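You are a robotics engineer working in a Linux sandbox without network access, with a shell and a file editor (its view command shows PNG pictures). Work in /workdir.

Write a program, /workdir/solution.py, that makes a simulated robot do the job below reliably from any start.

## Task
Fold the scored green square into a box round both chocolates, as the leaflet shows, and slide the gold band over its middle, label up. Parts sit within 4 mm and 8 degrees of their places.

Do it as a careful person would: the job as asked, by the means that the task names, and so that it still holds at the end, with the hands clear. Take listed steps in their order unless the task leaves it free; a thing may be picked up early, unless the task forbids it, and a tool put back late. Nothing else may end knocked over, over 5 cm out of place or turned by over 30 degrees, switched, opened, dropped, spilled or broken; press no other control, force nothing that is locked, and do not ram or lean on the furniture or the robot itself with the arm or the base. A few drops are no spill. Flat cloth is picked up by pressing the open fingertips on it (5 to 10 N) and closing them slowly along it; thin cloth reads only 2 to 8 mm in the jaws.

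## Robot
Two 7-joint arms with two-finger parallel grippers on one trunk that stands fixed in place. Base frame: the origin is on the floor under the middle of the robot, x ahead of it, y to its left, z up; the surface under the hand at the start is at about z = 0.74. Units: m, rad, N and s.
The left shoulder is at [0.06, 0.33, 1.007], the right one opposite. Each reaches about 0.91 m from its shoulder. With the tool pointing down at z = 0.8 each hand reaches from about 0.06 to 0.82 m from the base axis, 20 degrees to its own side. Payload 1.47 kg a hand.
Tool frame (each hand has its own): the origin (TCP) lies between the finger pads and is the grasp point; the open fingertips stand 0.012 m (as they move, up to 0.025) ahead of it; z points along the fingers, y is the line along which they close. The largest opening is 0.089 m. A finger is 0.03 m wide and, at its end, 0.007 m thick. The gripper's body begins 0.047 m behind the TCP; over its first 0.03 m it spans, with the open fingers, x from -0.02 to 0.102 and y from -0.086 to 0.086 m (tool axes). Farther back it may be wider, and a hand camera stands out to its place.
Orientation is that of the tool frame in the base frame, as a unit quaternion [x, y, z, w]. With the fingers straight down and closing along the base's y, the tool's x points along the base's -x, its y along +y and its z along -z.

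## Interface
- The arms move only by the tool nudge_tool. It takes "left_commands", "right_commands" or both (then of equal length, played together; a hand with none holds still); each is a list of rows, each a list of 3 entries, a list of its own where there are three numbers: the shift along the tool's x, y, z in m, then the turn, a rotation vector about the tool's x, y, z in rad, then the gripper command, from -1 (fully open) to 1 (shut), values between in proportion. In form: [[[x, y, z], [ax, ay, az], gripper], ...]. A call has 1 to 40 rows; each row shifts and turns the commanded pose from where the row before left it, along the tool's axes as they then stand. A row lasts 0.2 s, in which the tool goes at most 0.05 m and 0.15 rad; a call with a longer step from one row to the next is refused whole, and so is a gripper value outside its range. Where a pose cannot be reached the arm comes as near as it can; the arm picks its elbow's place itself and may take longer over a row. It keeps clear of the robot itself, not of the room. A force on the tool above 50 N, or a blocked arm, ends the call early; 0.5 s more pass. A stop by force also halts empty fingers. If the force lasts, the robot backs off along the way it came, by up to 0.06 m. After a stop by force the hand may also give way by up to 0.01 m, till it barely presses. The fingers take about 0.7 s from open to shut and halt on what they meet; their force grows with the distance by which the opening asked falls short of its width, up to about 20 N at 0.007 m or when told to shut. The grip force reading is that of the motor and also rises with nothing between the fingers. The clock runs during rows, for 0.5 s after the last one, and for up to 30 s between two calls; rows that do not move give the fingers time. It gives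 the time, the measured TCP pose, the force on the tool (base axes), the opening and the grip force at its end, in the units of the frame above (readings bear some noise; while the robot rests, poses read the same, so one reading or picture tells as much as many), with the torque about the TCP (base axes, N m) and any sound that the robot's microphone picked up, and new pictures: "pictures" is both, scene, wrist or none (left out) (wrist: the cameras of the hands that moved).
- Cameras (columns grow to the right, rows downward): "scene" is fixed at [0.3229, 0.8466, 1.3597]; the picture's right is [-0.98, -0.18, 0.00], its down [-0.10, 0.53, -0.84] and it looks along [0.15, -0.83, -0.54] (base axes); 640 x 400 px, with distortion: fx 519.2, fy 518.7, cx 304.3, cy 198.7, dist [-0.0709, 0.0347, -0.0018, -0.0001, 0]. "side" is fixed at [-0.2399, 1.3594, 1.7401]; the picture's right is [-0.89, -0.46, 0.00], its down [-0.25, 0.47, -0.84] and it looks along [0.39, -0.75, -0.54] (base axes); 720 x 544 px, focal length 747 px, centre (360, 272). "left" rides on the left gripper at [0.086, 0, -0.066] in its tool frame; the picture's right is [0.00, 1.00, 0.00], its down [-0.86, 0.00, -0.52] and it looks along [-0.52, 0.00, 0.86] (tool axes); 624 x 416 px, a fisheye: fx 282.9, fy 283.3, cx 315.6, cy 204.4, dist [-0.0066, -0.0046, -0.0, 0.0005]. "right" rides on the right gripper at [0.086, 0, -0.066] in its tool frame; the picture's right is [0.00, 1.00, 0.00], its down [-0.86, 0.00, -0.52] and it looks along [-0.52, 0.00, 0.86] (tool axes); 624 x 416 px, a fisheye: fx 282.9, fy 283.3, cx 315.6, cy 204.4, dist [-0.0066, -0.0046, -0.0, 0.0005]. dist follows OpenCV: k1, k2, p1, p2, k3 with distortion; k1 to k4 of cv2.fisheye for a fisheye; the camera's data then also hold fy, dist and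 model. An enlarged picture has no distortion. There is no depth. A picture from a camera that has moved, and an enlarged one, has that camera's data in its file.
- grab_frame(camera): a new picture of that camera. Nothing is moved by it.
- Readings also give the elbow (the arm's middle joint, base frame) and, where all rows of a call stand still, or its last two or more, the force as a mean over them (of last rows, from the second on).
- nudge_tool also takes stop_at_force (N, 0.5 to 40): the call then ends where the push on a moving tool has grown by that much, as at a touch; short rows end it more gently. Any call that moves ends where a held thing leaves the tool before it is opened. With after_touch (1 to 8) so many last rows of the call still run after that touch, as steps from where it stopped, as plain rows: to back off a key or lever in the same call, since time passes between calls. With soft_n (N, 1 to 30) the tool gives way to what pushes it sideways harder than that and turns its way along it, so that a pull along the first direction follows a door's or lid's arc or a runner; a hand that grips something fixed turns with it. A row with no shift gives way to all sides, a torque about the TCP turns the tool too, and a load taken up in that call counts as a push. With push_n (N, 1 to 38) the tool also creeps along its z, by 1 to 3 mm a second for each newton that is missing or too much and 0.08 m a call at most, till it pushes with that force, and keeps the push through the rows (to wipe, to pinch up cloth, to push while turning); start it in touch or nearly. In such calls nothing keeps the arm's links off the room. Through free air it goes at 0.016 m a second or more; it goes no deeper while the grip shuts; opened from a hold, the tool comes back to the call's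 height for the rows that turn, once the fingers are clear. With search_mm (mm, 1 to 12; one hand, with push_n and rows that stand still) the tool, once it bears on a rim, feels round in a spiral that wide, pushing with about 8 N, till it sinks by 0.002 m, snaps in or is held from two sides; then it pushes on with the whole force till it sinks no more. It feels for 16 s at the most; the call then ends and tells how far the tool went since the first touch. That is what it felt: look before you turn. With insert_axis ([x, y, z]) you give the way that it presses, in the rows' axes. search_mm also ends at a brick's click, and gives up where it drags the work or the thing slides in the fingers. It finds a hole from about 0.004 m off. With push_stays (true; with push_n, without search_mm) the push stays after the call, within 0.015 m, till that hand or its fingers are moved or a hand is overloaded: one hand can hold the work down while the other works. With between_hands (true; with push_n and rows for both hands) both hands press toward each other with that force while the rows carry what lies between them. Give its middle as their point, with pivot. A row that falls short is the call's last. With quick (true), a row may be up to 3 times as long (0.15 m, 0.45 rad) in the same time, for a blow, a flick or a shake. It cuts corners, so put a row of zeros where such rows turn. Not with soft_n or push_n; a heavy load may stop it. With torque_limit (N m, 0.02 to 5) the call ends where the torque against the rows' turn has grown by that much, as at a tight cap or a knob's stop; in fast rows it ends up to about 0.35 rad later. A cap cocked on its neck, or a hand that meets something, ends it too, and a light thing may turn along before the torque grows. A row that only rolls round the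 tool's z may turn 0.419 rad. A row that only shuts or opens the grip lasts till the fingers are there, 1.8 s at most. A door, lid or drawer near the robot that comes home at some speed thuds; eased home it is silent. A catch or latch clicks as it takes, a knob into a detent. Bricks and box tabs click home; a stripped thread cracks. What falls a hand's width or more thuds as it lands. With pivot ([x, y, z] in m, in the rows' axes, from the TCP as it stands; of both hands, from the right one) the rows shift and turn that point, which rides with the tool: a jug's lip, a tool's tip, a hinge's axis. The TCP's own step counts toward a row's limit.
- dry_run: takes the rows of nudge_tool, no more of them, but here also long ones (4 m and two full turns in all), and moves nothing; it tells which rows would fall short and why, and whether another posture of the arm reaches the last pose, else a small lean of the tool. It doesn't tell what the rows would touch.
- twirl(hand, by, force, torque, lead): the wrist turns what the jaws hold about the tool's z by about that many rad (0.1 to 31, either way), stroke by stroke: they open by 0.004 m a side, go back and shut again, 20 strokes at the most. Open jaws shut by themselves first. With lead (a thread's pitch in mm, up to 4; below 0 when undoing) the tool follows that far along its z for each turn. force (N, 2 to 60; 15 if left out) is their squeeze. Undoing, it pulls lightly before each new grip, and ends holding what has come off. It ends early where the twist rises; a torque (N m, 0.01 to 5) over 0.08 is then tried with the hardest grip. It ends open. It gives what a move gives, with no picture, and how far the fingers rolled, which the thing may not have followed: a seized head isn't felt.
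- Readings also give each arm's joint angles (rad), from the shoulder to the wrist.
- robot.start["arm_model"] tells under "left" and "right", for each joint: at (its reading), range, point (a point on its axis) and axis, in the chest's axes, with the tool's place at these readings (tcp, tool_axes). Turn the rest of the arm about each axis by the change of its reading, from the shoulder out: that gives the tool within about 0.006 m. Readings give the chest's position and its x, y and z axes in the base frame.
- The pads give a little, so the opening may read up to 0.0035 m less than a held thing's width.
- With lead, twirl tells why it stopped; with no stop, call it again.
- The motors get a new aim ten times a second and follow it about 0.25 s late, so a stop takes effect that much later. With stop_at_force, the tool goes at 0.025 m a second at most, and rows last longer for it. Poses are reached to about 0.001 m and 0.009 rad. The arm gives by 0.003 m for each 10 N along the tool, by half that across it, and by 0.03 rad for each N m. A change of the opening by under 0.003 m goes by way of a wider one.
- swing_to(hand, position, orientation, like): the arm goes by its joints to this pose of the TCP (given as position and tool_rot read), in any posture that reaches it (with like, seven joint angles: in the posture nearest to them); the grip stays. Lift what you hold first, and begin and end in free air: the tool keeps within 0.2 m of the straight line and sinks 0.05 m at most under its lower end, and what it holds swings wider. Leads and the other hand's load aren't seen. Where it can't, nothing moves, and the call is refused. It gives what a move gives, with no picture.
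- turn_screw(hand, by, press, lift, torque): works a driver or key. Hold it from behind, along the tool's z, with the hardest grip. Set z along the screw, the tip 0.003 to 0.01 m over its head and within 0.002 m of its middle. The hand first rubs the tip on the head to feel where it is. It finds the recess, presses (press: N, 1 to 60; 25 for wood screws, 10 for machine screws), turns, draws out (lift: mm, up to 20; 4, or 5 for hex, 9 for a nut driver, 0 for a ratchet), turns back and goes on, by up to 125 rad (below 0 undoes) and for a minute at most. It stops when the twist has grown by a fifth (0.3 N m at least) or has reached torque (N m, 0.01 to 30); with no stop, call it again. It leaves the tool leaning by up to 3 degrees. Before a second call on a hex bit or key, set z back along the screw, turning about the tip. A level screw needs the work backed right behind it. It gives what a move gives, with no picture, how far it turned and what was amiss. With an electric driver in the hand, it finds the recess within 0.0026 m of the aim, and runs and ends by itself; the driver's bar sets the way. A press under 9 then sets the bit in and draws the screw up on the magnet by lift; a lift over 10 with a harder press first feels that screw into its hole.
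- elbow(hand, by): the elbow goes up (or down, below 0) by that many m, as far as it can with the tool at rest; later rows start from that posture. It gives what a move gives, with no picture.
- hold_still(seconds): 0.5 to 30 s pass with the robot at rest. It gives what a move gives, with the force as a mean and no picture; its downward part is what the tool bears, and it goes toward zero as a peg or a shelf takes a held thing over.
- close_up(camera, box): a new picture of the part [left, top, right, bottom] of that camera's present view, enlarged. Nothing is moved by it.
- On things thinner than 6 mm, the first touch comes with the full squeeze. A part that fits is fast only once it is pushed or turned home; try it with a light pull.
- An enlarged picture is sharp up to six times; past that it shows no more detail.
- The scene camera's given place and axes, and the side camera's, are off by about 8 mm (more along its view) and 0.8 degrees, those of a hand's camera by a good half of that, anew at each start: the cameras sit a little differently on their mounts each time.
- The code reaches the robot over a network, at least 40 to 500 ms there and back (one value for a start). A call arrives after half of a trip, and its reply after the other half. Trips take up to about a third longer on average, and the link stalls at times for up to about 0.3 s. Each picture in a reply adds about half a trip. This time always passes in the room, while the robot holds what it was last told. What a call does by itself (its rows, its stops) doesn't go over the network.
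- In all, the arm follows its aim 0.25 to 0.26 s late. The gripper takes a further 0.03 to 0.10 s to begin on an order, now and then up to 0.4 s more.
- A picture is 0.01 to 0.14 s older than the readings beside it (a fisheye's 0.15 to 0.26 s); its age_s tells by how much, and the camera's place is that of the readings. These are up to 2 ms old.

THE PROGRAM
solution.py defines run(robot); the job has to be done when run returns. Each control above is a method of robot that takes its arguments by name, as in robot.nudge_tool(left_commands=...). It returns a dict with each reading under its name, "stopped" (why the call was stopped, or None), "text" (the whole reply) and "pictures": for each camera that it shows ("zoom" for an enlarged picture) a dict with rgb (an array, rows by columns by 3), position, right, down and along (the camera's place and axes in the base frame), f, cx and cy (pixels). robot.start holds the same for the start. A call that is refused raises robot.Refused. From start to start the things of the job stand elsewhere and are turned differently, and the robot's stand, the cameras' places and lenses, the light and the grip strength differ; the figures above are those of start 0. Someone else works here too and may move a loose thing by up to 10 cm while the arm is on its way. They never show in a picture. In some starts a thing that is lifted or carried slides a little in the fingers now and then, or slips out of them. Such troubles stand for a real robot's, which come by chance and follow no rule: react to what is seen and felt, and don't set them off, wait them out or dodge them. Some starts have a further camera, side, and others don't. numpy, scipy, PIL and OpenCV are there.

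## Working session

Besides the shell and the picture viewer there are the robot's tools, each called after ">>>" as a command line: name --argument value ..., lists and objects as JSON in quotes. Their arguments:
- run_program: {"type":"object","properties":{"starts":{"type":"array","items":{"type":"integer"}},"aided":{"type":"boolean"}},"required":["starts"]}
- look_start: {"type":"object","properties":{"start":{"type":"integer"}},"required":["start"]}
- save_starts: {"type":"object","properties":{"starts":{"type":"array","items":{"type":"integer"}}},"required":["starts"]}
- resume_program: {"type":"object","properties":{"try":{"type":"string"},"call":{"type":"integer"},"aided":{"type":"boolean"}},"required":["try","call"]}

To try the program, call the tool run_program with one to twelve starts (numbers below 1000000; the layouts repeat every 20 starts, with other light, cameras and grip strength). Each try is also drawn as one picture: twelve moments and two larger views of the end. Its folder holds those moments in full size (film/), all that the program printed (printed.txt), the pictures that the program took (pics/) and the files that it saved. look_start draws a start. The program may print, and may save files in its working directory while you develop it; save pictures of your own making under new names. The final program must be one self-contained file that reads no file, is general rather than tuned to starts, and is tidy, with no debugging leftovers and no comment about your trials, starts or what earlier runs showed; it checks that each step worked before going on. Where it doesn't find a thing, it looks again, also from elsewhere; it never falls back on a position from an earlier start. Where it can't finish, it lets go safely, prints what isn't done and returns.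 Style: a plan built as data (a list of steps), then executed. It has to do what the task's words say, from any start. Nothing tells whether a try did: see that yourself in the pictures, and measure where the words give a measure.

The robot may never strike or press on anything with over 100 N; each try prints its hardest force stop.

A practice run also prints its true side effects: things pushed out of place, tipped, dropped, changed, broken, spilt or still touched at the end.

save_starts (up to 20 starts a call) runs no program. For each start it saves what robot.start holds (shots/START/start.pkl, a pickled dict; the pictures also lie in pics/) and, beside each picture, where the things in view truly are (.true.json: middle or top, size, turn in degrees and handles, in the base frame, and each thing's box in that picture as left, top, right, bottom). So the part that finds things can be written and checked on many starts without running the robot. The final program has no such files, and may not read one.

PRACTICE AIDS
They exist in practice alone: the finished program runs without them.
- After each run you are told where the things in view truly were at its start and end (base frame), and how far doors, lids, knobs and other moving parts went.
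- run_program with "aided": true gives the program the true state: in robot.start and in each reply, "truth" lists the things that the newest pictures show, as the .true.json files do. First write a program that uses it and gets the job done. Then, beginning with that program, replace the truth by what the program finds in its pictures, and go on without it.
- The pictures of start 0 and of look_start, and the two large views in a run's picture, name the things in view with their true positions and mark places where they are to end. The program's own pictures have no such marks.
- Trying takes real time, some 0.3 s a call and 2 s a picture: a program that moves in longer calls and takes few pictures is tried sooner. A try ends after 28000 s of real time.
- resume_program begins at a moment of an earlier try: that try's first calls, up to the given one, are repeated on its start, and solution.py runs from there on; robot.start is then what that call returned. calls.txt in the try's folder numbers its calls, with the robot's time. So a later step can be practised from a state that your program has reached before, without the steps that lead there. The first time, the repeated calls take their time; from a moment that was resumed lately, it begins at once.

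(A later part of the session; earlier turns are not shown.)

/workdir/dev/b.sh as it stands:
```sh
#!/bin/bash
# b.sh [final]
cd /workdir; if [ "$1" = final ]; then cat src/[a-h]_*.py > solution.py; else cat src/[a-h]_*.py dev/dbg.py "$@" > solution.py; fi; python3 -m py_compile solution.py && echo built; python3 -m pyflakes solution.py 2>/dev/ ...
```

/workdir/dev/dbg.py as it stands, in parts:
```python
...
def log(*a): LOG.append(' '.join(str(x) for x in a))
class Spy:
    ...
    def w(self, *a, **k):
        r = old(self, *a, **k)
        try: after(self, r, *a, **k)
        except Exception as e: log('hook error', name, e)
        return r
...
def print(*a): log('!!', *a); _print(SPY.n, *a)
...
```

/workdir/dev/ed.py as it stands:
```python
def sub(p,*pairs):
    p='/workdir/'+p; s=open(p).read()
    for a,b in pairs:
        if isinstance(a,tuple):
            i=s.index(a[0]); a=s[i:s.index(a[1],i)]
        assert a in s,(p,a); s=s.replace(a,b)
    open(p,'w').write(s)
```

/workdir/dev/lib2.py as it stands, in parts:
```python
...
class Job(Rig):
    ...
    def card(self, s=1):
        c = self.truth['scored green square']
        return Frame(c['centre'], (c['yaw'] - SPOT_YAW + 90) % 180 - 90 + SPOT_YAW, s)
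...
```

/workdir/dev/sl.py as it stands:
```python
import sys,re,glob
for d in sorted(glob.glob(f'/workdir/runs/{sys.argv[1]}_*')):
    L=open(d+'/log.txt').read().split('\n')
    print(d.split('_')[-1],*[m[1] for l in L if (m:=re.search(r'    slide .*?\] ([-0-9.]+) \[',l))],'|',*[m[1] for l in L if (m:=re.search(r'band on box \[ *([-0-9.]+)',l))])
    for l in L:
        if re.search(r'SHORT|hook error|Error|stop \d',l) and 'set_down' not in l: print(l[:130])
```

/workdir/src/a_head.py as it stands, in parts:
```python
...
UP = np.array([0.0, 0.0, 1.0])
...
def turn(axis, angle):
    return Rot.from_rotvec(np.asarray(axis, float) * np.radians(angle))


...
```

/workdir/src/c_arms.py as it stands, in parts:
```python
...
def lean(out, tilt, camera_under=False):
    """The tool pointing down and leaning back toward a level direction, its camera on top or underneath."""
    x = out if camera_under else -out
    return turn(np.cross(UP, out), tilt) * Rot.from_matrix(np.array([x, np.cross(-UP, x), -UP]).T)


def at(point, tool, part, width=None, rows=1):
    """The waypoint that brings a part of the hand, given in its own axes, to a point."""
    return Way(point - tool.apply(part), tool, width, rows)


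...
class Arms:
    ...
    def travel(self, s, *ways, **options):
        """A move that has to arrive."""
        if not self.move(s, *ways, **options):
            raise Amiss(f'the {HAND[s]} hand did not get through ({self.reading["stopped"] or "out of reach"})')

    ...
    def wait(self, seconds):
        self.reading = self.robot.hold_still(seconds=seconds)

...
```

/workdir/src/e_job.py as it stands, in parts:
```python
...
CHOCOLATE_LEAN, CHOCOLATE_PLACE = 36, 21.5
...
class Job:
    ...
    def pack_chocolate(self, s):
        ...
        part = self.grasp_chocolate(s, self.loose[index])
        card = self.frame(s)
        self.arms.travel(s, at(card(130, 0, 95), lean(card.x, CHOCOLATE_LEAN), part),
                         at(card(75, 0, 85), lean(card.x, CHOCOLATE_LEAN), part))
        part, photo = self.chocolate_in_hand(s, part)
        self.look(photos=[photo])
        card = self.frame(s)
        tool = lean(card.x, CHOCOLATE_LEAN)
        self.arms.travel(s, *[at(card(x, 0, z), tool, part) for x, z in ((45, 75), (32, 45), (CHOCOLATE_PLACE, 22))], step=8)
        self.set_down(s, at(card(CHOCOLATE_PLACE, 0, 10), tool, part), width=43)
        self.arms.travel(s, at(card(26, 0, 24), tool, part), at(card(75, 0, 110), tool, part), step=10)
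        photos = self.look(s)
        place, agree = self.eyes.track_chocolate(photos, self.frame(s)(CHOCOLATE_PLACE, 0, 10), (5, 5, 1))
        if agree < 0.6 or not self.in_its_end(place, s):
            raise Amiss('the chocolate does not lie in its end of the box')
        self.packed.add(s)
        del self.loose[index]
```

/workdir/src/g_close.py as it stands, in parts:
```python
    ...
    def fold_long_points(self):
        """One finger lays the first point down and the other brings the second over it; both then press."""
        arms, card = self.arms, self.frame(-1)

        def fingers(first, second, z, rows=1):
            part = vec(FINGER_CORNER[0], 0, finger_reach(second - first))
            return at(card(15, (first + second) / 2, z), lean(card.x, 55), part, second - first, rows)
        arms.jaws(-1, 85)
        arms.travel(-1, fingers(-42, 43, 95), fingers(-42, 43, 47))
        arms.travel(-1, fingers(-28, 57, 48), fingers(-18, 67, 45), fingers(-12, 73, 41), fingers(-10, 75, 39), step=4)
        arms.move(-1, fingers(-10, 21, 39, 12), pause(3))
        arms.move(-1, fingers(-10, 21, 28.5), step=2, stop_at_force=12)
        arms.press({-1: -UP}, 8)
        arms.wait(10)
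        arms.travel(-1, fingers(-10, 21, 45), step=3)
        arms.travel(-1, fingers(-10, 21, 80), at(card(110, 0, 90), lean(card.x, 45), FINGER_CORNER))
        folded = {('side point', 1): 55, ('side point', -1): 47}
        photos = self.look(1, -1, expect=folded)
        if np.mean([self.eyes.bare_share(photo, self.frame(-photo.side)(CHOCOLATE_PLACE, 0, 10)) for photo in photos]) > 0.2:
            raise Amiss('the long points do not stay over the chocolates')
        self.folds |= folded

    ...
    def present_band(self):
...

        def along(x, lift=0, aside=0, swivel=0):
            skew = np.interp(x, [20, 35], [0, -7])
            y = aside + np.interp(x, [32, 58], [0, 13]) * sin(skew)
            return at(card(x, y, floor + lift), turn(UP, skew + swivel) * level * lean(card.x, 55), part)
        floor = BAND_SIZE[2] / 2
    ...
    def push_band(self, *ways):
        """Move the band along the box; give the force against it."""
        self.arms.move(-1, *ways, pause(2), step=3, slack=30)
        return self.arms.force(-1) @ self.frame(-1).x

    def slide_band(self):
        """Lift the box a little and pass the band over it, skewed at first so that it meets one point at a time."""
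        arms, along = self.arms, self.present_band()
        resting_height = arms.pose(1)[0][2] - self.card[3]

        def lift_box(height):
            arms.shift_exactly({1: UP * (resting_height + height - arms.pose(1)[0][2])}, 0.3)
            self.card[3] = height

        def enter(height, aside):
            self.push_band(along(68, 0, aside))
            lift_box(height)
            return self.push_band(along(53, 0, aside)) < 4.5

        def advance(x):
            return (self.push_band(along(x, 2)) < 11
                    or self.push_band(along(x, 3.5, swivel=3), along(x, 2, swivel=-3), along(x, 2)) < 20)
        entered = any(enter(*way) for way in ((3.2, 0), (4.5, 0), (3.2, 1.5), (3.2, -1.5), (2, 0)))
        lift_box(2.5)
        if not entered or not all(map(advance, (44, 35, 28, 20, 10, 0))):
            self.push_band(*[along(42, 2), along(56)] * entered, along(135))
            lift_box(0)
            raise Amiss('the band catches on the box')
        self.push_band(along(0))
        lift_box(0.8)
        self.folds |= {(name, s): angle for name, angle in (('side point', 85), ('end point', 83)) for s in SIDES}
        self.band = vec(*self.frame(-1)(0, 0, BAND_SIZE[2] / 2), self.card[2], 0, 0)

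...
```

```bash
cd /workdir; python3 dev/sl.py 038 | grep -v bring_card | cut -c1-200; sed -n '/== fold over the long/,+8p' runs/037_start45/log.txt | cut -c1-200 | head -4
```

```text
start24 0.2 3.4 2.9 8.0 -0.5 0.5 0.3 0.7 0.1 2.2 -1.0 -0.9 | 1.1 -0.9 -1.2 -1.2 -1.5
start28 -0.5 0.0 3.5 7.0 4.4 10.7 0.1 1.2 0.8 2.7 0.3 0.5 | 4.1 0.5 -0.9 -0.2 0.3
start32 -0.8 2.0 1.1 6.4 6.2 -0.5 0.1 0.6 0.1 0.3 | 1.5 0.1 -1.1 -0.8 -0.7
start33 -0.8 0.3 2.8 7.0 4.7 0.8 -0.1 0.2 -0.7 0.0 | 2.1 0.2 -1.2 -1.5 -1.4
start35 0.2 1.2 1.1 6.5 4.5 10.3 0.5 0.5 0.2 2.5 -0.2 -0.6 | 5.3 -0.2 -1.8 -1.4 -1.6
start36 -1.5 1.3 2.0 6.8 5.5 -0.8 -0.3 0.5 0.4 1.2 | 1.8 -0.3 -1.3 -0.9 -1.4
start37 0.1 1.1 2.6 6.5 4.3 -0.5 -0.7 -0.4 -1.2 0.7 | 3.3 0.1 0.5 0.7 0.7
start38 -0.9 0.9 3.7 8.7 5.9 -0.7 0.1 0.1 -0.2 2.7 -1.6 -1.9 2.4 2.2 -1.8 -0.4 | 1.3 -0.3 -1.2 -0.4 -0.8
== fold over the long points (call 399, 674 s)
    SHORT 411 press<fold_long_points<attempt<attempt<run<run<< [(array([432. , 285.2, 794.1]), [0.749, 0.866, 0.19, 1.518, 1.408, 0.609, -2.133])] 
  418 fold_long_points<attem  90  90  90  90 |  96  97 |  65  65 |  92  91 |  55  48 @[418.5 307.3 102.6] F[[0,0,1],[0,0,0]]
      true                   111 111 110 110 |  94  96 |  64  64 |  92  92 |  58  48 d[-0.5 -0.7 -0.4] choc [[-22, 2], [23, 0]]
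```

View /workdir/runs/038_start37/film.png

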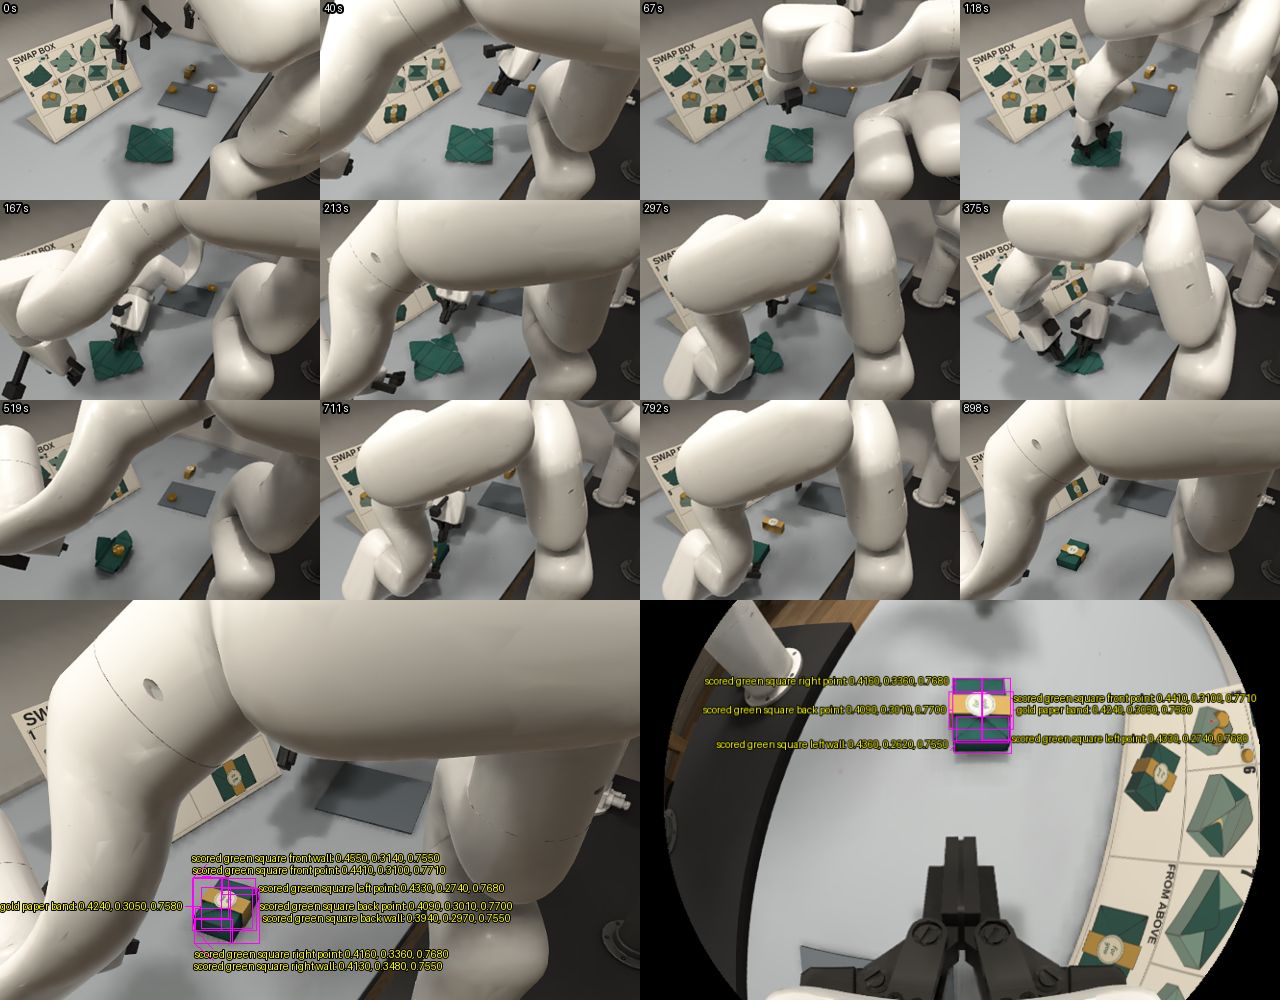

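```bash
cd /workdir; ls pics dev | head -60 | tr '\n' ' '; ls runs | head -5; find . -iname '*leaf*' | head
```

```text
dev: b.sh base.py dbg.py e1.py e2.py e3.py e4.py e5.py e6.py e7.py e8.py e9.py ed.py fake.py final_v1.py fitgeo.py grid.py k1.py kin.py layouts.py leaf.png lib.py lib2.py lib3.py lib4.py lib5.py m.png measure_card.py mk.sh mont.py pic.py post.py reach.py rect.py sl.py sum.py t1.py t2.py t3.py vt.py x1.py  pics: 002_start14
003_start14
004_start0
005_start10
006_start18
./dev/leaf.png
```

View /workdir/dev/leaf.png

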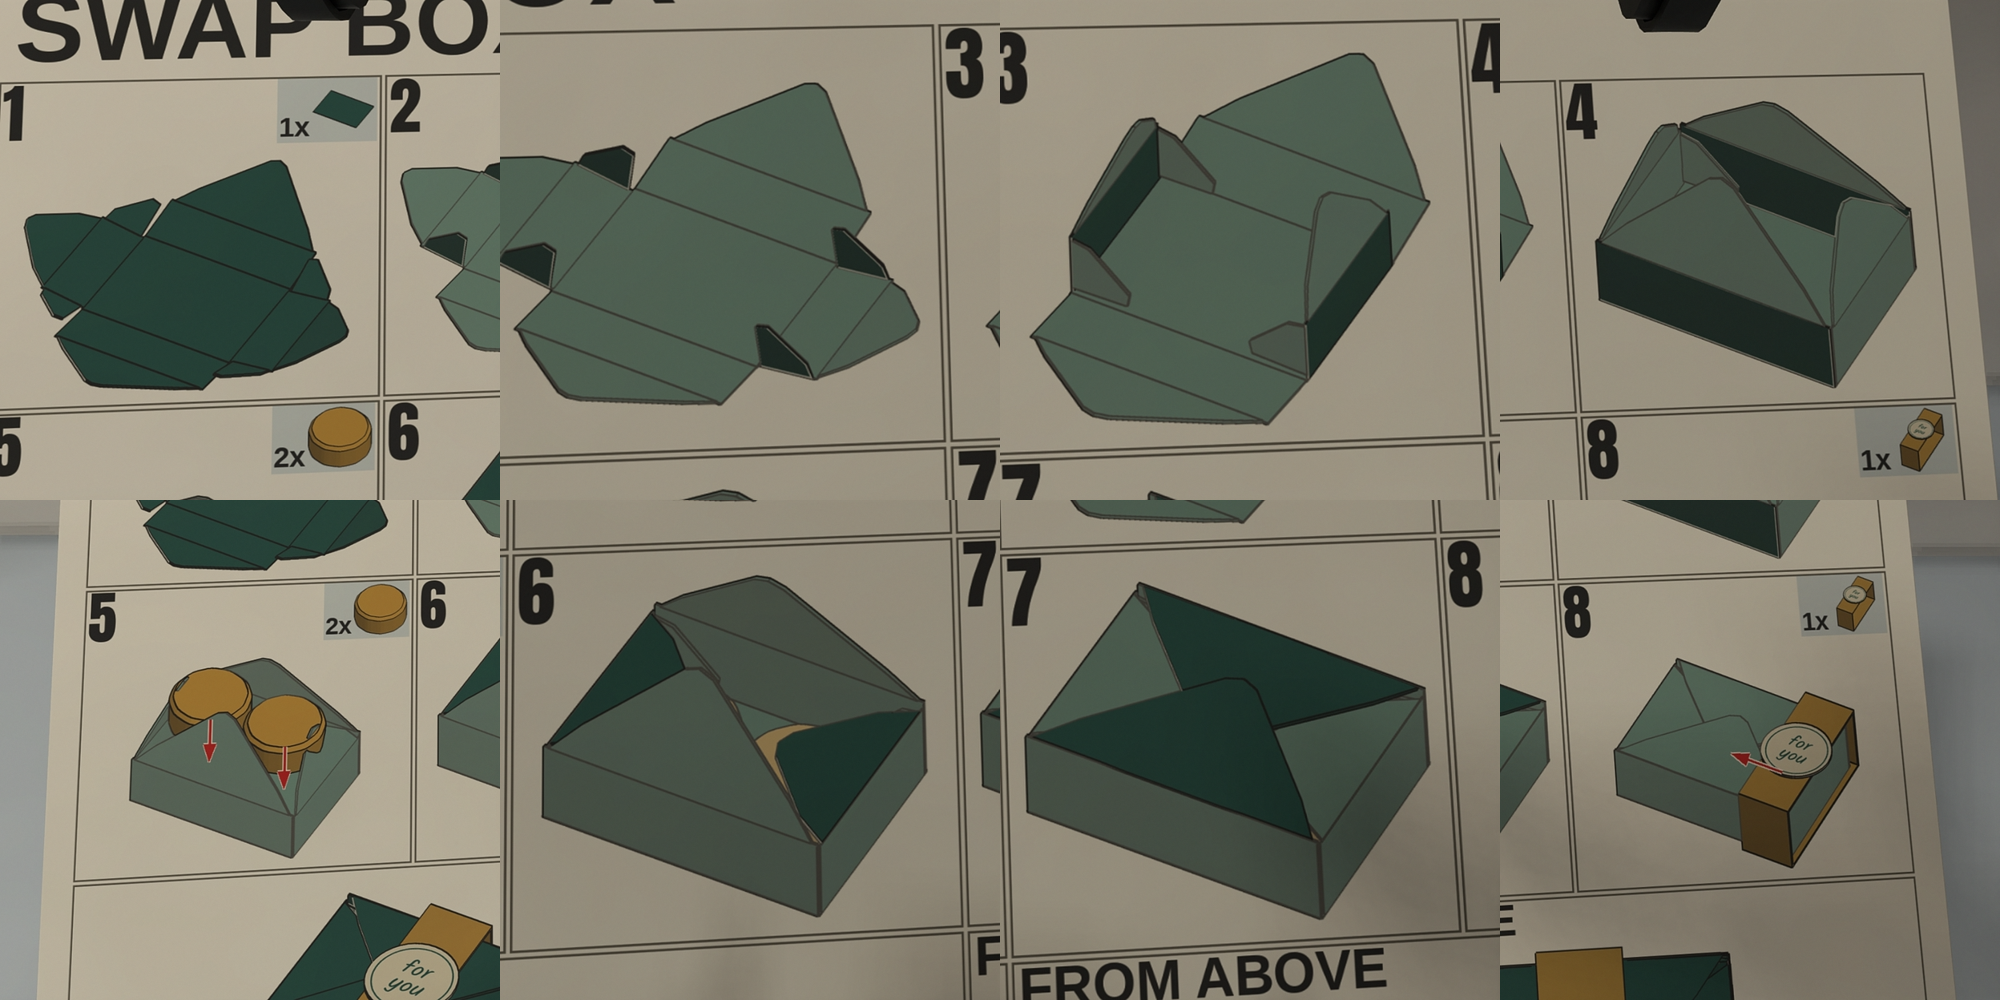

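```bash
cd /workdir; cat > dev/ch.py <<'E'
import sys,re,glob
for d in sorted(glob.glob(f'/workdir/runs/{sys.argv[1]}_*')):
    out=[];last=None
    for l in open(d+'/log.txt'):
        if l.startswith('=='): step=''.join(w[0] for w in l[3:].split('(')[0].split())
        m=re.search(r'true .* choc (\[.*\])',l)
        if m:
            c=sorted(eval(m[1]))
            if len(c)==2:
                if last is None or max(abs(a-b) for p,q in zip(c,last) for a,b in zip(p,q))>1: out.append(f'{step}:{c}'.replace(' ','')); last=c
                end=c
    print(d.split('_')[-1],*out,'END',end)
E
python3 dev/ch.py '03[78]'
```

```text
start26 litsc:[[-22,0],[20,0]] ctb:[[-23,1],[17,1]] END [[-23, 0], [17, 1]]
start27 litsc:[[-22,1],[22,-2]] fitlsp:[[-24,3],[22,-2]] ctb:[[-22,3],[23,-2]] END [[-23, 3], [22, -2]]
start30 litsc:[[-24,0],[21,0]] fitlsp:[[-24,1],[22,-2]] fitrsp:[[-25,2],[22,1]] fitrsp:[[-22,2],[21,0]] ctb:[[-23,1],[18,1]] END [[-22, 2], [19, 0]]
start31 litsc:[[-20,-2],[22,-1]] fitlsp:[[-18,-1],[23,0]] fitlsp:[[-20,-1],[23,-1]] ctb:[[-22,1],[19,-2]] END [[-22, 1], [18, -2]]
start33 litsc:[[-25,-1],[22,0]] fitlsp:[[-22,0],[23,0]] fitlsp:[[-24,0],[23,0]] fitrsp:[[-24,-1],[23,-2]] fitrsp:[[-22,-1],[23,-1]] ctb:[[-20,-2],[23,0]] ctb:[[-22,-1],[21,-1]] ctb:[[-20,-2],[23,0]] ctb:[[-21,-2],[21,-2]] ctb:[[-19,-1],[23,-1]] ctb:[[-21,-3],[21,-2]] ctb:[[-22,-1],[21,0]] ctb:[[-20,-1],[22,-1]] ctb:[[-22,0],[20,0]] ctb:[[-22,0],[17,0]] END [[-22, 0], [17, 0]]
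start40 litsc:[[-24,0],[21,0]] ctb:[[-24,2],[16,2]] END [[-23, 1], [17, 2]]
start42 litsc:[[-21,-1],[22,-2]] fitrsp:[[-23,-1],[22,-2]] ctb:[[-23,0],[19,-1]] END [[-22, 0], [19, -1]]
start45 litsc:[[-21,2],[24,0]] ctb:[[-23,2],[19,1]] steactb:[[-22,2],[21,1]] END [[-21, 3], [21, 1]]
start24 litsc:[[-23,1],[22,1]] fitlsp:[[-21,-1],[23,1]] fitlsp:[[-23,2],[22,2]] fitrsp:[[-21,1],[24,2]] fitrsp:[[-22,2],[22,2]] ctb:[[-23,1],[19,2]] steactb:[[-21,2],[20,2]] END [[-21, 2], [20, 2]]
start28 litsc:[[-22,1],[22,1]] ctb:[[-23,3],[18,2]] END [[-22, 3], [18, 2]]
start32 litsc:[[-22,0],[23,-1]] fitrsp:[[-22,2],[23,0]] fitrsp:[[-23,0],[22,-1]] steactb:[[-23,1],[20,-1]] END [[-22, 1], [20, 0]]
start33 litsc:[[-20,1],[22,-1]] fitlsp:[[-22,1],[22,-2]] ctb:[[-23,2],[19,0]] steactb:[[-21,1],[20,0]] END [[-21, 1], [20, 0]]
start35 litsc:[[-22,-1],[22,-2]] fitrsp:[[-22,1],[23,0]] fitrsp:[[-23,0],[23,-2]] fotlp:[[-23,0],[21,-2]] ctb:[[-23,1],[19,0]] END [[-22, 1], [20, 0]]
start36 litsc:[[-22,2],[21,-1]] fitlsp:[[-21,3],[23,-1]] fitlsp:[[-23,4],[23,-1]] steactb:[[-22,2],[22,-1]] END [[-22, 2], [22, -1]]
start37 litsc:[[-20,3],[20,1]] fitrsp:[[-21,5],[21,2]] stbo:[[-22,3],[21,1]] END [[-22, 3], [21, 2]]
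start38 litsc:[[-23,1],[22,1]] fitlsp:[[-21,1],[23,1]] fitlsp:[[-23,3],[23,0]] fitrsp:[[-22,2],[25,1]] fitrsp:[[-23,2],[23,0]] ctb:[[-23,2],[20,2]] END [[-22, 2], [20, 1]]
```

```bash
cd /workdir; cp -r src dev/src_v2; python3 - <<'E'
import sys; sys.path.insert(0,'dev')
from ed import sub
sub('src/g_close.py',
(("        def advance(x):","            self.push_band(*[along(42, 2)"),'''        def advance(x):
            return self.push_band(*[along(x + ahead, lift, rows=2) for ahead in (4, 2, 0) for lift in (0.5, 3.5)]) < 20
        entered = any(enter(*way) for way in ((3.2, 0), (4.5, 0), (3.2, 1.5), (3.2, -1.5), (2, 0)))
        lift_box(3.2)
        if not entered or not all(map(advance, range(48, -1, -6))):
'''),
("def along(x, lift=0, aside=0, swivel=0):","def along(x, lift=0, aside=0, rows=1):"),
("turn(UP, skew + swivel) * level * lean(card.x, 55), part)","turn(UP, skew) * level * lean(card.x, 55), part, rows=rows)"),
("arms.wait(10)","arms.wait(20)"))
sub('src/e_job.py',("self.arms.travel(s, *[at(card(x, 0, z), tool, part) for x, z in ((45, 75), (32, 45), (CHOCOLATE_PLACE, 22))], step=8)","aside = 1.3 * (s < 0)\n        self.arms.travel(s, *[at(card(x, aside, z), tool, part) for x, z in ((45, 75), (32, 45), (CHOCOLATE_PLACE, 22))], step=8)"),
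("at(card(CHOCOLATE_PLACE, 0, 10), tool, part), width=43)","at(card(CHOCOLATE_PLACE, aside, 10), tool, part), width=43)"),
("at(card(26, 0, 24), tool, part), at(card(75, 0, 110)","at(card(26, aside, 24), tool, part), at(card(75, 0, 110)"))
E
dev/b.sh
```

```text
built
```

>>> run_program --starts '[29,34,39,41]' --aided true

```text
start 29: the program ran to its end; ended at 1133 s after 608 calls; force stops 0; side effects: none; picture: runs/039_start29/film.png
truly, at the start (base frame, m): scored green square middle [0.418, 0.19, 0.741], turned 173.0 degrees; gold paper band middle [0.534, 0.031, 0.758], turned 35.0 degrees; round chocolate middle [0.64, -0.218, 0.749], turned -166.0 degrees; round chocolate middle [0.608, -0.099, 0.749], turned -47.0 degrees; scored green square front point middle [0.426, 0.263, 0.751], turned to 16.0 degrees (shut 86.0, open 0.0); scored green square left front tab middle [0.477, 0.222, 0.746], turned to 22.0 degrees (shut 90.0, open 0.0); scored green square front wall middle [0.423, 0.236, 0.743], turned to 9.0 degrees (shut 90.0, open 0.0); scored green square left point middle [0.498, 0.181, 0.749], turned to 16.0 degrees (shut 90.0, open 0.0); scored green square left wall middle [0.475, 0.184, 0.743], turned to 8.9 degrees (shut 90.0, open 0.0); scored green square right front tab middle [0.367, 0.235, 0.746], turned to 22.0 degrees (shut 90.0, open 0.0); scored green square left back tab middle [0.468, 0.146, 0.746], turned to 22.0 degrees (shut 90.0, open 0.0); scored green square right wall middle [0.36, 0.197, 0.743], turned to 8.9 degrees (shut 90.0, open 0.0); scored green square right point middle [0.337, 0.2, 0.749], turned to 16.0 degrees (shut 90.0, open 0.0); scored green square back wall middle [0.413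, 0.145, 0.743], turned to 9.0 degrees (shut 90.0, open 0.0); scored green square back point middle [0.41, 0.118, 0.751], turned to 16.0 degrees (shut 90.0, open 0.0); scored green square right back tab middle [0.358, 0.158, 0.746], turned to 22.0 degrees (shut 90.0, open 0.0)
truly, at the end (base frame, m): scored green square middle [0.418, 0.32, 0.742], turned 106.0 degrees; gold paper band middle [0.418, 0.318, 0.758], turned 104.0 degrees; round chocolate middle [0.413, 0.342, 0.751], turned -86.0 degrees; scored green square right point middle [0.409, 0.353, 0.768], turned to 87.8 degrees (shut 90.0, open 0.0); scored green square right wall middle [0.405, 0.364, 0.755], turned to 89.9 degrees (shut 90.0, open 0.0); scored green square right front tab middle [0.437, 0.363, 0.753], turned to 89.9 degrees (shut 90.0, open 0.0); scored green square right back tab middle [0.379, 0.347, 0.753], turned to 89.8 degrees (shut 90.0, open 0.0); scored green square left point middle [0.427, 0.288, 0.768], turned to 87.1 degrees (shut 90.0, open 0.0); scored green square front point middle [0.434, 0.325, 0.771], turned to 82.9 degrees (shut 86.0, open 0.0); scored green square left wall middle [0.43, 0.277, 0.755], turned to 90.6 degrees (shut 90.0, open 0.0); scored green square back point middle [0.402, 0.316, 0.77], turned to 87.4 degrees (shut 90.0, open 0.0); scored green square left back tab middle [0.398, 0.277, 0.752], turned to 89.9 degrees (shut 90.0, open 0.0); scored green square front wall middle [0.448, 0.329, 0.755], turned to 91.0 degrees (shut 90.0, open 0.0); scored green square left front tab middle [0.457, 0.294, 0.753], turned to 89.9 degrees (shut 90.0, open 0.0); scored green square back wall middle [0.387, 0.312, 0.755], turned to 91.0 degrees (shut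 90.0, open 0.0); swap box leaflet middle [0.769, 0.103, 0.873], turned -94.0 degrees
truly, parts that move: scored green square front point turns from 86 (shut) to 0 (open) degrees: 16 at the start, -14.9 to 87.4 on the way, 82.9 at the end; scored green square left front tab turns from 90 (shut) to 0 (open) degrees: 22 at the start, 22 to 148 on the way, 89.9 at the end; scored green square front wall turns from 90 (shut) to 0 (open) degrees: 9 at the start, 4.3 to 136.5 on the way, 91 at the end; scored green square left point turns from 90 (shut) to 0 (open) degrees: 16 at the start, 16 to 107.2 on the way, 87.1 at the end; scored green square left wall turns from 90 (shut) to 0 (open) degrees: 8.9 at the start, 3.6 to 96.4 on the way, 90.6 at the end; scored green square right front tab turns from 90 (shut) to 0 (open) degrees: 22 at the start, 22 to 148.1 on the way, 89.9 at the end; scored green square left back tab turns from 90 (shut) to 0 (open) degrees: 22 at the start, 22 to 145.1 on the way, 89.9 at the end; scored green square right wall turns from 90 (shut) to 0 (open) degrees: 8.9 at the start, 3.7 to 96.1 on the way, 89.9 at the end
558 square the ends and check the box: the walls do not stand square
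581 square the ends and check the box: the right hand did not get through (out of reach)
608 The box is folded round both chocolates, with the band on its middle.

start 34: the program ran to its end; ended at 972 s after 555 calls; force stops 0; side effects: none; picture: runs/039_start34/film.png
truly, at the start (base frame, m): scored green square middle [0.368, 0.345, 0.741], turned 88.0 degrees; gold paper band middle [0.52, 0.029, 0.761], turned -110.0 degrees; round chocolate middle [0.407, 0.2, 0.749], turned -81.0 degrees; round chocolate middle [0.474, 0.206, 0.749], turned -50.0 degrees; swap trimmings board middle [0.387, -0.001, 0.743], turned -102.0 degrees; scored green square right point middle [0.371, 0.426, 0.749], turned to 16.0 degrees (shut 90.0, open 0.0); scored green square right front tab middle [0.408, 0.399, 0.746], turned to 22.0 degrees (shut 90.0, open 0.0); scored green square right wall middle [0.37, 0.403, 0.743], turned to 8.9 degrees (shut 90.0, open 0.0); scored green square right back tab middle [0.331, 0.401, 0.746], turned to 22.0 degrees (shut 90.0, open 0.0); scored green square front point middle [0.441, 0.342, 0.751], turned to 16.0 degrees (shut 86.0, open 0.0); scored green square front wall middle [0.413, 0.343, 0.743], turned to 9.0 degrees (shut 90.0, open 0.0); scored green square back point middle [0.295, 0.347, 0.751], turned to 16.0 degrees (shut 90.0, open 0.0); scored green square back wall middle [0.322, 0.346, 0.743], turned to 9.0 degrees (shut 90.0, open 0.0); scored green square left point middle [0.365, 0.264, 0.749], turned to 16.0 degrees (shut 90.0, open 0.0); scored green square left front tab middle [0.404, 0.288, 0.746], turned to 22.0 degrees (shut 90.0, open 0.0); scored green square left wall middle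 [0.366, 0.287, 0.743], turned to 8.9 degrees (shut 90.0, open 0.0)
truly, at the end (base frame, m): scored green square middle [0.416, 0.314, 0.742], turned 104.0 degrees; gold paper band middle [0.416, 0.315, 0.758], turned -77.0 degrees; round chocolate middle [0.41, 0.334, 0.751], turned -45.0 degrees; round chocolate middle [0.422, 0.292, 0.751], turned -24.0 degrees; scored green square right point middle [0.408, 0.344, 0.768], turned to 82.5 degrees (shut 90.0, open 0.0); scored green square right wall middle [0.405, 0.356, 0.755], turned to 95.0 degrees (shut 90.0, open 0.0); swap trimmings board middle [0.387, -0.001, 0.743], turned -102.0 degrees; scored green square right front tab middle [0.437, 0.355, 0.752], turned to 89.7 degrees (shut 90.0, open 0.0); scored green square left point middle [0.424, 0.282, 0.768], turned to 85.5 degrees (shut 90.0, open 0.0); scored green square right back tab middle [0.378, 0.341, 0.752], turned to 89.8 degrees (shut 90.0, open 0.0); scored green square left wall middle [0.427, 0.271, 0.755], turned to 92.2 degrees (shut 90.0, open 0.0); scored green square left back tab middle [0.395, 0.272, 0.752], turned to 89.9 degrees (shut 90.0, open 0.0); scored green square front point middle [0.432, 0.318, 0.771], turned to 82.9 degrees (shut 86.0, open 0.0); scored green square back point middle [0.4, 0.31, 0.77], turned to 87.5 degrees (shut 90.0, open 0.0); scored green square left front tab middle [0.454, 0.286, 0.752], turned to 89.7 degrees (shut 90.0, open 0.0); scored green square front wall middle [0.447, 0.321, 0.755], turned to 91.0 degrees (shut 90.0, open 0.0)
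truly, parts that move: scored green square right point turns from 90 (shut) to 0 (open) degrees: 16 at the start, 16 to 109.7 on the way, 82.5 at the end; scored green square right front tab turns from 90 (shut) to 0 (open) degrees: 22 at the start, 22 to 142.7 on the way, 89.7 at the end; scored green square right wall turns from 90 (shut) to 0 (open) degrees: 8.9 at the start, 4.6 to 96.5 on the way, 95 at the end; scored green square right back tab turns from 90 (shut) to 0 (open) degrees: 22 at the start, 22 to 148 on the way, 89.8 at the end; scored green square front point turns from 86 (shut) to 0 (open) degrees: 16 at the start, -5.8 to 88.1 on the way, 82.9 at the end; scored green square front wall turns from 90 (shut) to 0 (open) degrees: 9 at the start, 0 to 131.9 on the way, 91 at the end; scored green square back point turns from 90 (shut) to 0 (open) degrees: 16 at the start, -14 to 91.1 on the way, 87.5 at the end; scored green square back wall turns from 90 (shut) to 0 (open) degrees: 9 at the start, 0 to 136.8 on the way, 91 at the end
555 The box is folded round both chocolates, with the band on its middle.

start 39: the program ran to its end; ended at 961 s after 521 calls; force stops 0; side effects: none; picture: runs/039_start39/film.png
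truly, at the start (base frame, m): scored green square middle [0.411, 0.171, 0.741], turned 172.0 degrees; gold paper band middle [0.558, 0.17, 0.758], turned -38.0 degrees; round chocolate middle [0.366, -0.128, 0.752], turned 109.0 degrees; round chocolate middle [0.53, -0.181, 0.749], turned -172.0 degrees; scored green square front point middle [0.422, 0.243, 0.751], turned to 16.0 degrees (shut 86.0, open 0.0); scored green square left front tab middle [0.471, 0.201, 0.746], turned to 22.0 degrees (shut 90.0, open 0.0); scored green square front wall middle [0.418, 0.216, 0.743], turned to 9.0 degrees (shut 90.0, open 0.0); scored green square left point middle [0.491, 0.159, 0.749], turned to 16.0 degrees (shut 90.0, open 0.0); scored green square left wall middle [0.468, 0.162, 0.743], turned to 8.9 degrees (shut 90.0, open 0.0); scored green square right front tab middle [0.362, 0.217, 0.746], turned to 22.0 degrees (shut 90.0, open 0.0); scored green square left back tab middle [0.46, 0.124, 0.746], turned to 22.0 degrees (shut 90.0, open 0.0); scored green square right wall middle [0.354, 0.179, 0.743], turned to 8.9 degrees (shut 90.0, open 0.0); scored green square right point middle [0.331, 0.182, 0.749], turned to 16.0 degrees (shut 90.0, open 0.0); scored green square back wall middle [0.404, 0.125, 0.743], turned to 9.0 degrees (shut 90.0, open 0.0); scored green square right back tab middle [0.351, 0.141, 0.746], turned to 22.0 degrees (shut 90.0, open 0.0); scored green square back point middle [0.4, 0.098, 0.751], turned to 16.0 degrees (shut 90.0, open 0.0)
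truly, at the end (base frame, m): scored green square middle [0.421, 0.313, 0.742], turned 104.0 degrees; gold paper band middle [0.421, 0.314, 0.758], turned -77.0 degrees; round chocolate middle [0.418, 0.335, 0.751], turned 93.0 degrees; round chocolate middle [0.427, 0.291, 0.751], turned -149.0 degrees; scored green square right point middle [0.414, 0.344, 0.768], turned to 84.5 degrees (shut 90.0, open 0.0); scored green square right wall middle [0.411, 0.356, 0.755], turned to 93.1 degrees (shut 90.0, open 0.0); scored green square left point middle [0.429, 0.281, 0.768], turned to 86.4 degrees (shut 90.0, open 0.0); scored green square right front tab middle [0.442, 0.355, 0.752], turned to 89.9 degrees (shut 90.0, open 0.0); scored green square left wall middle [0.432, 0.27, 0.755], turned to 91.3 degrees (shut 90.0, open 0.0); scored green square right back tab middle [0.383, 0.34, 0.752], turned to 89.8 degrees (shut 90.0, open 0.0); scored green square left back tab middle [0.4, 0.271, 0.752], turned to 89.8 degrees (shut 90.0, open 0.0); scored green square front point middle [0.437, 0.317, 0.771], turned to 82.9 degrees (shut 86.0, open 0.0); scored green square back point middle [0.405, 0.309, 0.77], turned to 87.5 degrees (shut 90.0, open 0.0); scored green square left front tab middle [0.459, 0.285, 0.752], turned to 89.9 degrees (shut 90.0, open 0.0); scored green square front wall middle [0.452, 0.32, 0.755], turned to 91.0 degrees (shut 90.0, open 0.0); scored green square back wall middle [0.39, 0.306, 0.755], turned to 91.0 degrees (shut 90.0, open 0.0)
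truly, parts that move: scored green square front point turns from 86 (shut) to 0 (open) degrees: 16 at the start, -12.5 to 87.6 on the way, 82.9 at the end; scored green square left front tab turns from 90 (shut) to 0 (open) degrees: 22 at the start, 22 to 146.1 on the way, 89.9 at the end; scored green square front wall turns from 90 (shut) to 0 (open) degrees: 9 at the start, 0.7 to 134.7 on the way, 91 at the end; scored green square left point turns from 90 (shut) to 0 (open) degrees: 16 at the start, 16 to 107.9 on the way, 86.4 at the end; scored green square left wall turns from 90 (shut) to 0 (open) degrees: 8.9 at the start, 4.8 to 96.3 on the way, 91.3 at the end; scored green square right front tab turns from 90 (shut) to 0 (open) degrees: 22 at the start, 22 to 146.2 on the way, 89.9 at the end; scored green square left back tab turns from 90 (shut) to 0 (open) degrees: 22 at the start, 22 to 143.6 on the way, 89.8 at the end; scored green square right wall turns from 90 (shut) to 0 (open) degrees: 8.9 at the start, 2.7 to 96.3 on the way, 93.1 at the end
521 The box is folded round both chocolates, with the band on its middle.

start 41: the program ran to its end; ended at 901 s after 529 calls; force stops 0; side effects: none; picture: runs/039_start41/film.png
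truly, at the start (base frame, m): scored green square middle [0.492, 0.241, 0.741], turned -19.0 degrees; gold paper band middle [0.38, -0.011, 0.764], turned 38.0 degrees; round chocolate middle [0.441, -0.102, 0.755], turned 80.0 degrees; round chocolate middle [0.56, 0.046, 0.749], turned 96.0 degrees; scored green square back point middle [0.516, 0.31, 0.751], turned to 16.0 degrees (shut 90.0, open 0.0); scored green square left back tab middle [0.453, 0.296, 0.746], turned to 22.0 degrees (shut 90.0, open 0.0); scored green square back wall middle [0.507, 0.284, 0.743], turned to 9.0 degrees (shut 90.0, open 0.0); scored green square left point middle [0.416, 0.268, 0.749], turned to 16.0 degrees (shut 90.0, open 0.0); swap trimmings board middle [0.418, -0.092, 0.743], turned -96.0 degrees; scored green square left wall middle [0.437, 0.26, 0.743], turned to 8.9 degrees (shut 90.0, open 0.0); scored green square right back tab middle [0.557, 0.259, 0.746], turned to 22.0 degrees (shut 90.0, open 0.0); scored green square left front tab middle [0.427, 0.223, 0.746], turned to 22.0 degrees (shut 90.0, open 0.0); scored green square right wall middle [0.547, 0.221, 0.743], turned to 8.9 degrees (shut 90.0, open 0.0); scored green square right point middle [0.568, 0.214, 0.749], turned to 16.0 degrees (shut 90.0, open 0.0); scored green square front wall middle [0.477, 0.198, 0.743], turned to 9.0 degrees (shut 90.0, open 0.0); scored green square front point middle [0.468, 0.172, 0.751], turned to 16.0 degrees (shut 86.0, open 0.0)
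truly, at the end (base frame, m): scored green square middle [0.413, 0.317, 0.742], turned -76.0 degrees; gold paper band middle [0.413, 0.316, 0.758], turned 103.0 degrees; round chocolate middle [0.418, 0.296, 0.751], turned 104.0 degrees; round chocolate middle [0.407, 0.338, 0.751], turned 79.0 degrees; scored green square left point middle [0.405, 0.349, 0.768], turned to 86.3 degrees (shut 90.0, open 0.0); scored green square left wall middle [0.402, 0.36, 0.755], turned to 91.4 degrees (shut 90.0, open 0.0); scored green square left back tab middle [0.434, 0.359, 0.752], turned to 89.6 degrees (shut 90.0, open 0.0); scored green square left front tab middle [0.375, 0.344, 0.752], turned to 89.9 degrees (shut 90.0, open 0.0); scored green square right point middle [0.421, 0.284, 0.768], turned to 87.8 degrees (shut 90.0, open 0.0); scored green square right wall middle [0.424, 0.273, 0.755], turned to 89.9 degrees (shut 90.0, open 0.0); scored green square back point middle [0.429, 0.321, 0.771], turned to 83.0 degrees (shut 90.0, open 0.0); scored green square front point middle [0.397, 0.313, 0.77], turned to 87.5 degrees (shut 86.0, open 0.0); scored green square right front tab middle [0.392, 0.274, 0.753], turned to 89.9 degrees (shut 90.0, open 0.0); scored green square right back tab middle [0.451, 0.289, 0.753], turned to 89.6 degrees (shut 90.0, open 0.0); scored green square back wall middle [0.444, 0.324, 0.755], turned to 90.9 degrees (shut 90.0, open 0.0); scored green square front wall middle [0.382, 0.309, 0.755], turned to 91.0 degrees (shut 90.0, open 0.0)
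truly, parts that move: scored green square back point turns from 90 (shut) to 0 (open) degrees: 16 at the start, 9.5 to 88.5 on the way, 83 at the end; scored green square left back tab turns from 90 (shut) to 0 (open) degrees: 22 at the start, 22 to 132.8 on the way, 89.6 at the end; scored green square back wall turns from 90 (shut) to 0 (open) degrees: 9 at the start, 1.8 to 122.1 on the way, 90.9 at the end; scored green square left point turns from 90 (shut) to 0 (open) degrees: 16 at the start, 16 to 110.3 on the way, 86.3 at the end; scored green square left wall turns from 90 (shut) to 0 (open) degrees: 8.9 at the start, 0.1 to 96.1 on the way, 91.4 at the end; scored green square right back tab turns from 90 (shut) to 0 (open) degrees: 22 at the start, 22 to 132.7 on the way, 89.6 at the end; scored green square left front tab turns from 90 (shut) to 0 (open) degrees: 22 at the start, 22 to 149.3 on the way, 89.9 at the end; scored green square right wall turns from 90 (shut) to 0 (open) degrees: 8.9 at the start, 3.7 to 96.3 on the way, 89.9 at the end
506 square the ends and check the box: the walls do not stand square
529 The box is folded round both chocolates, with the band on its middle.
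```

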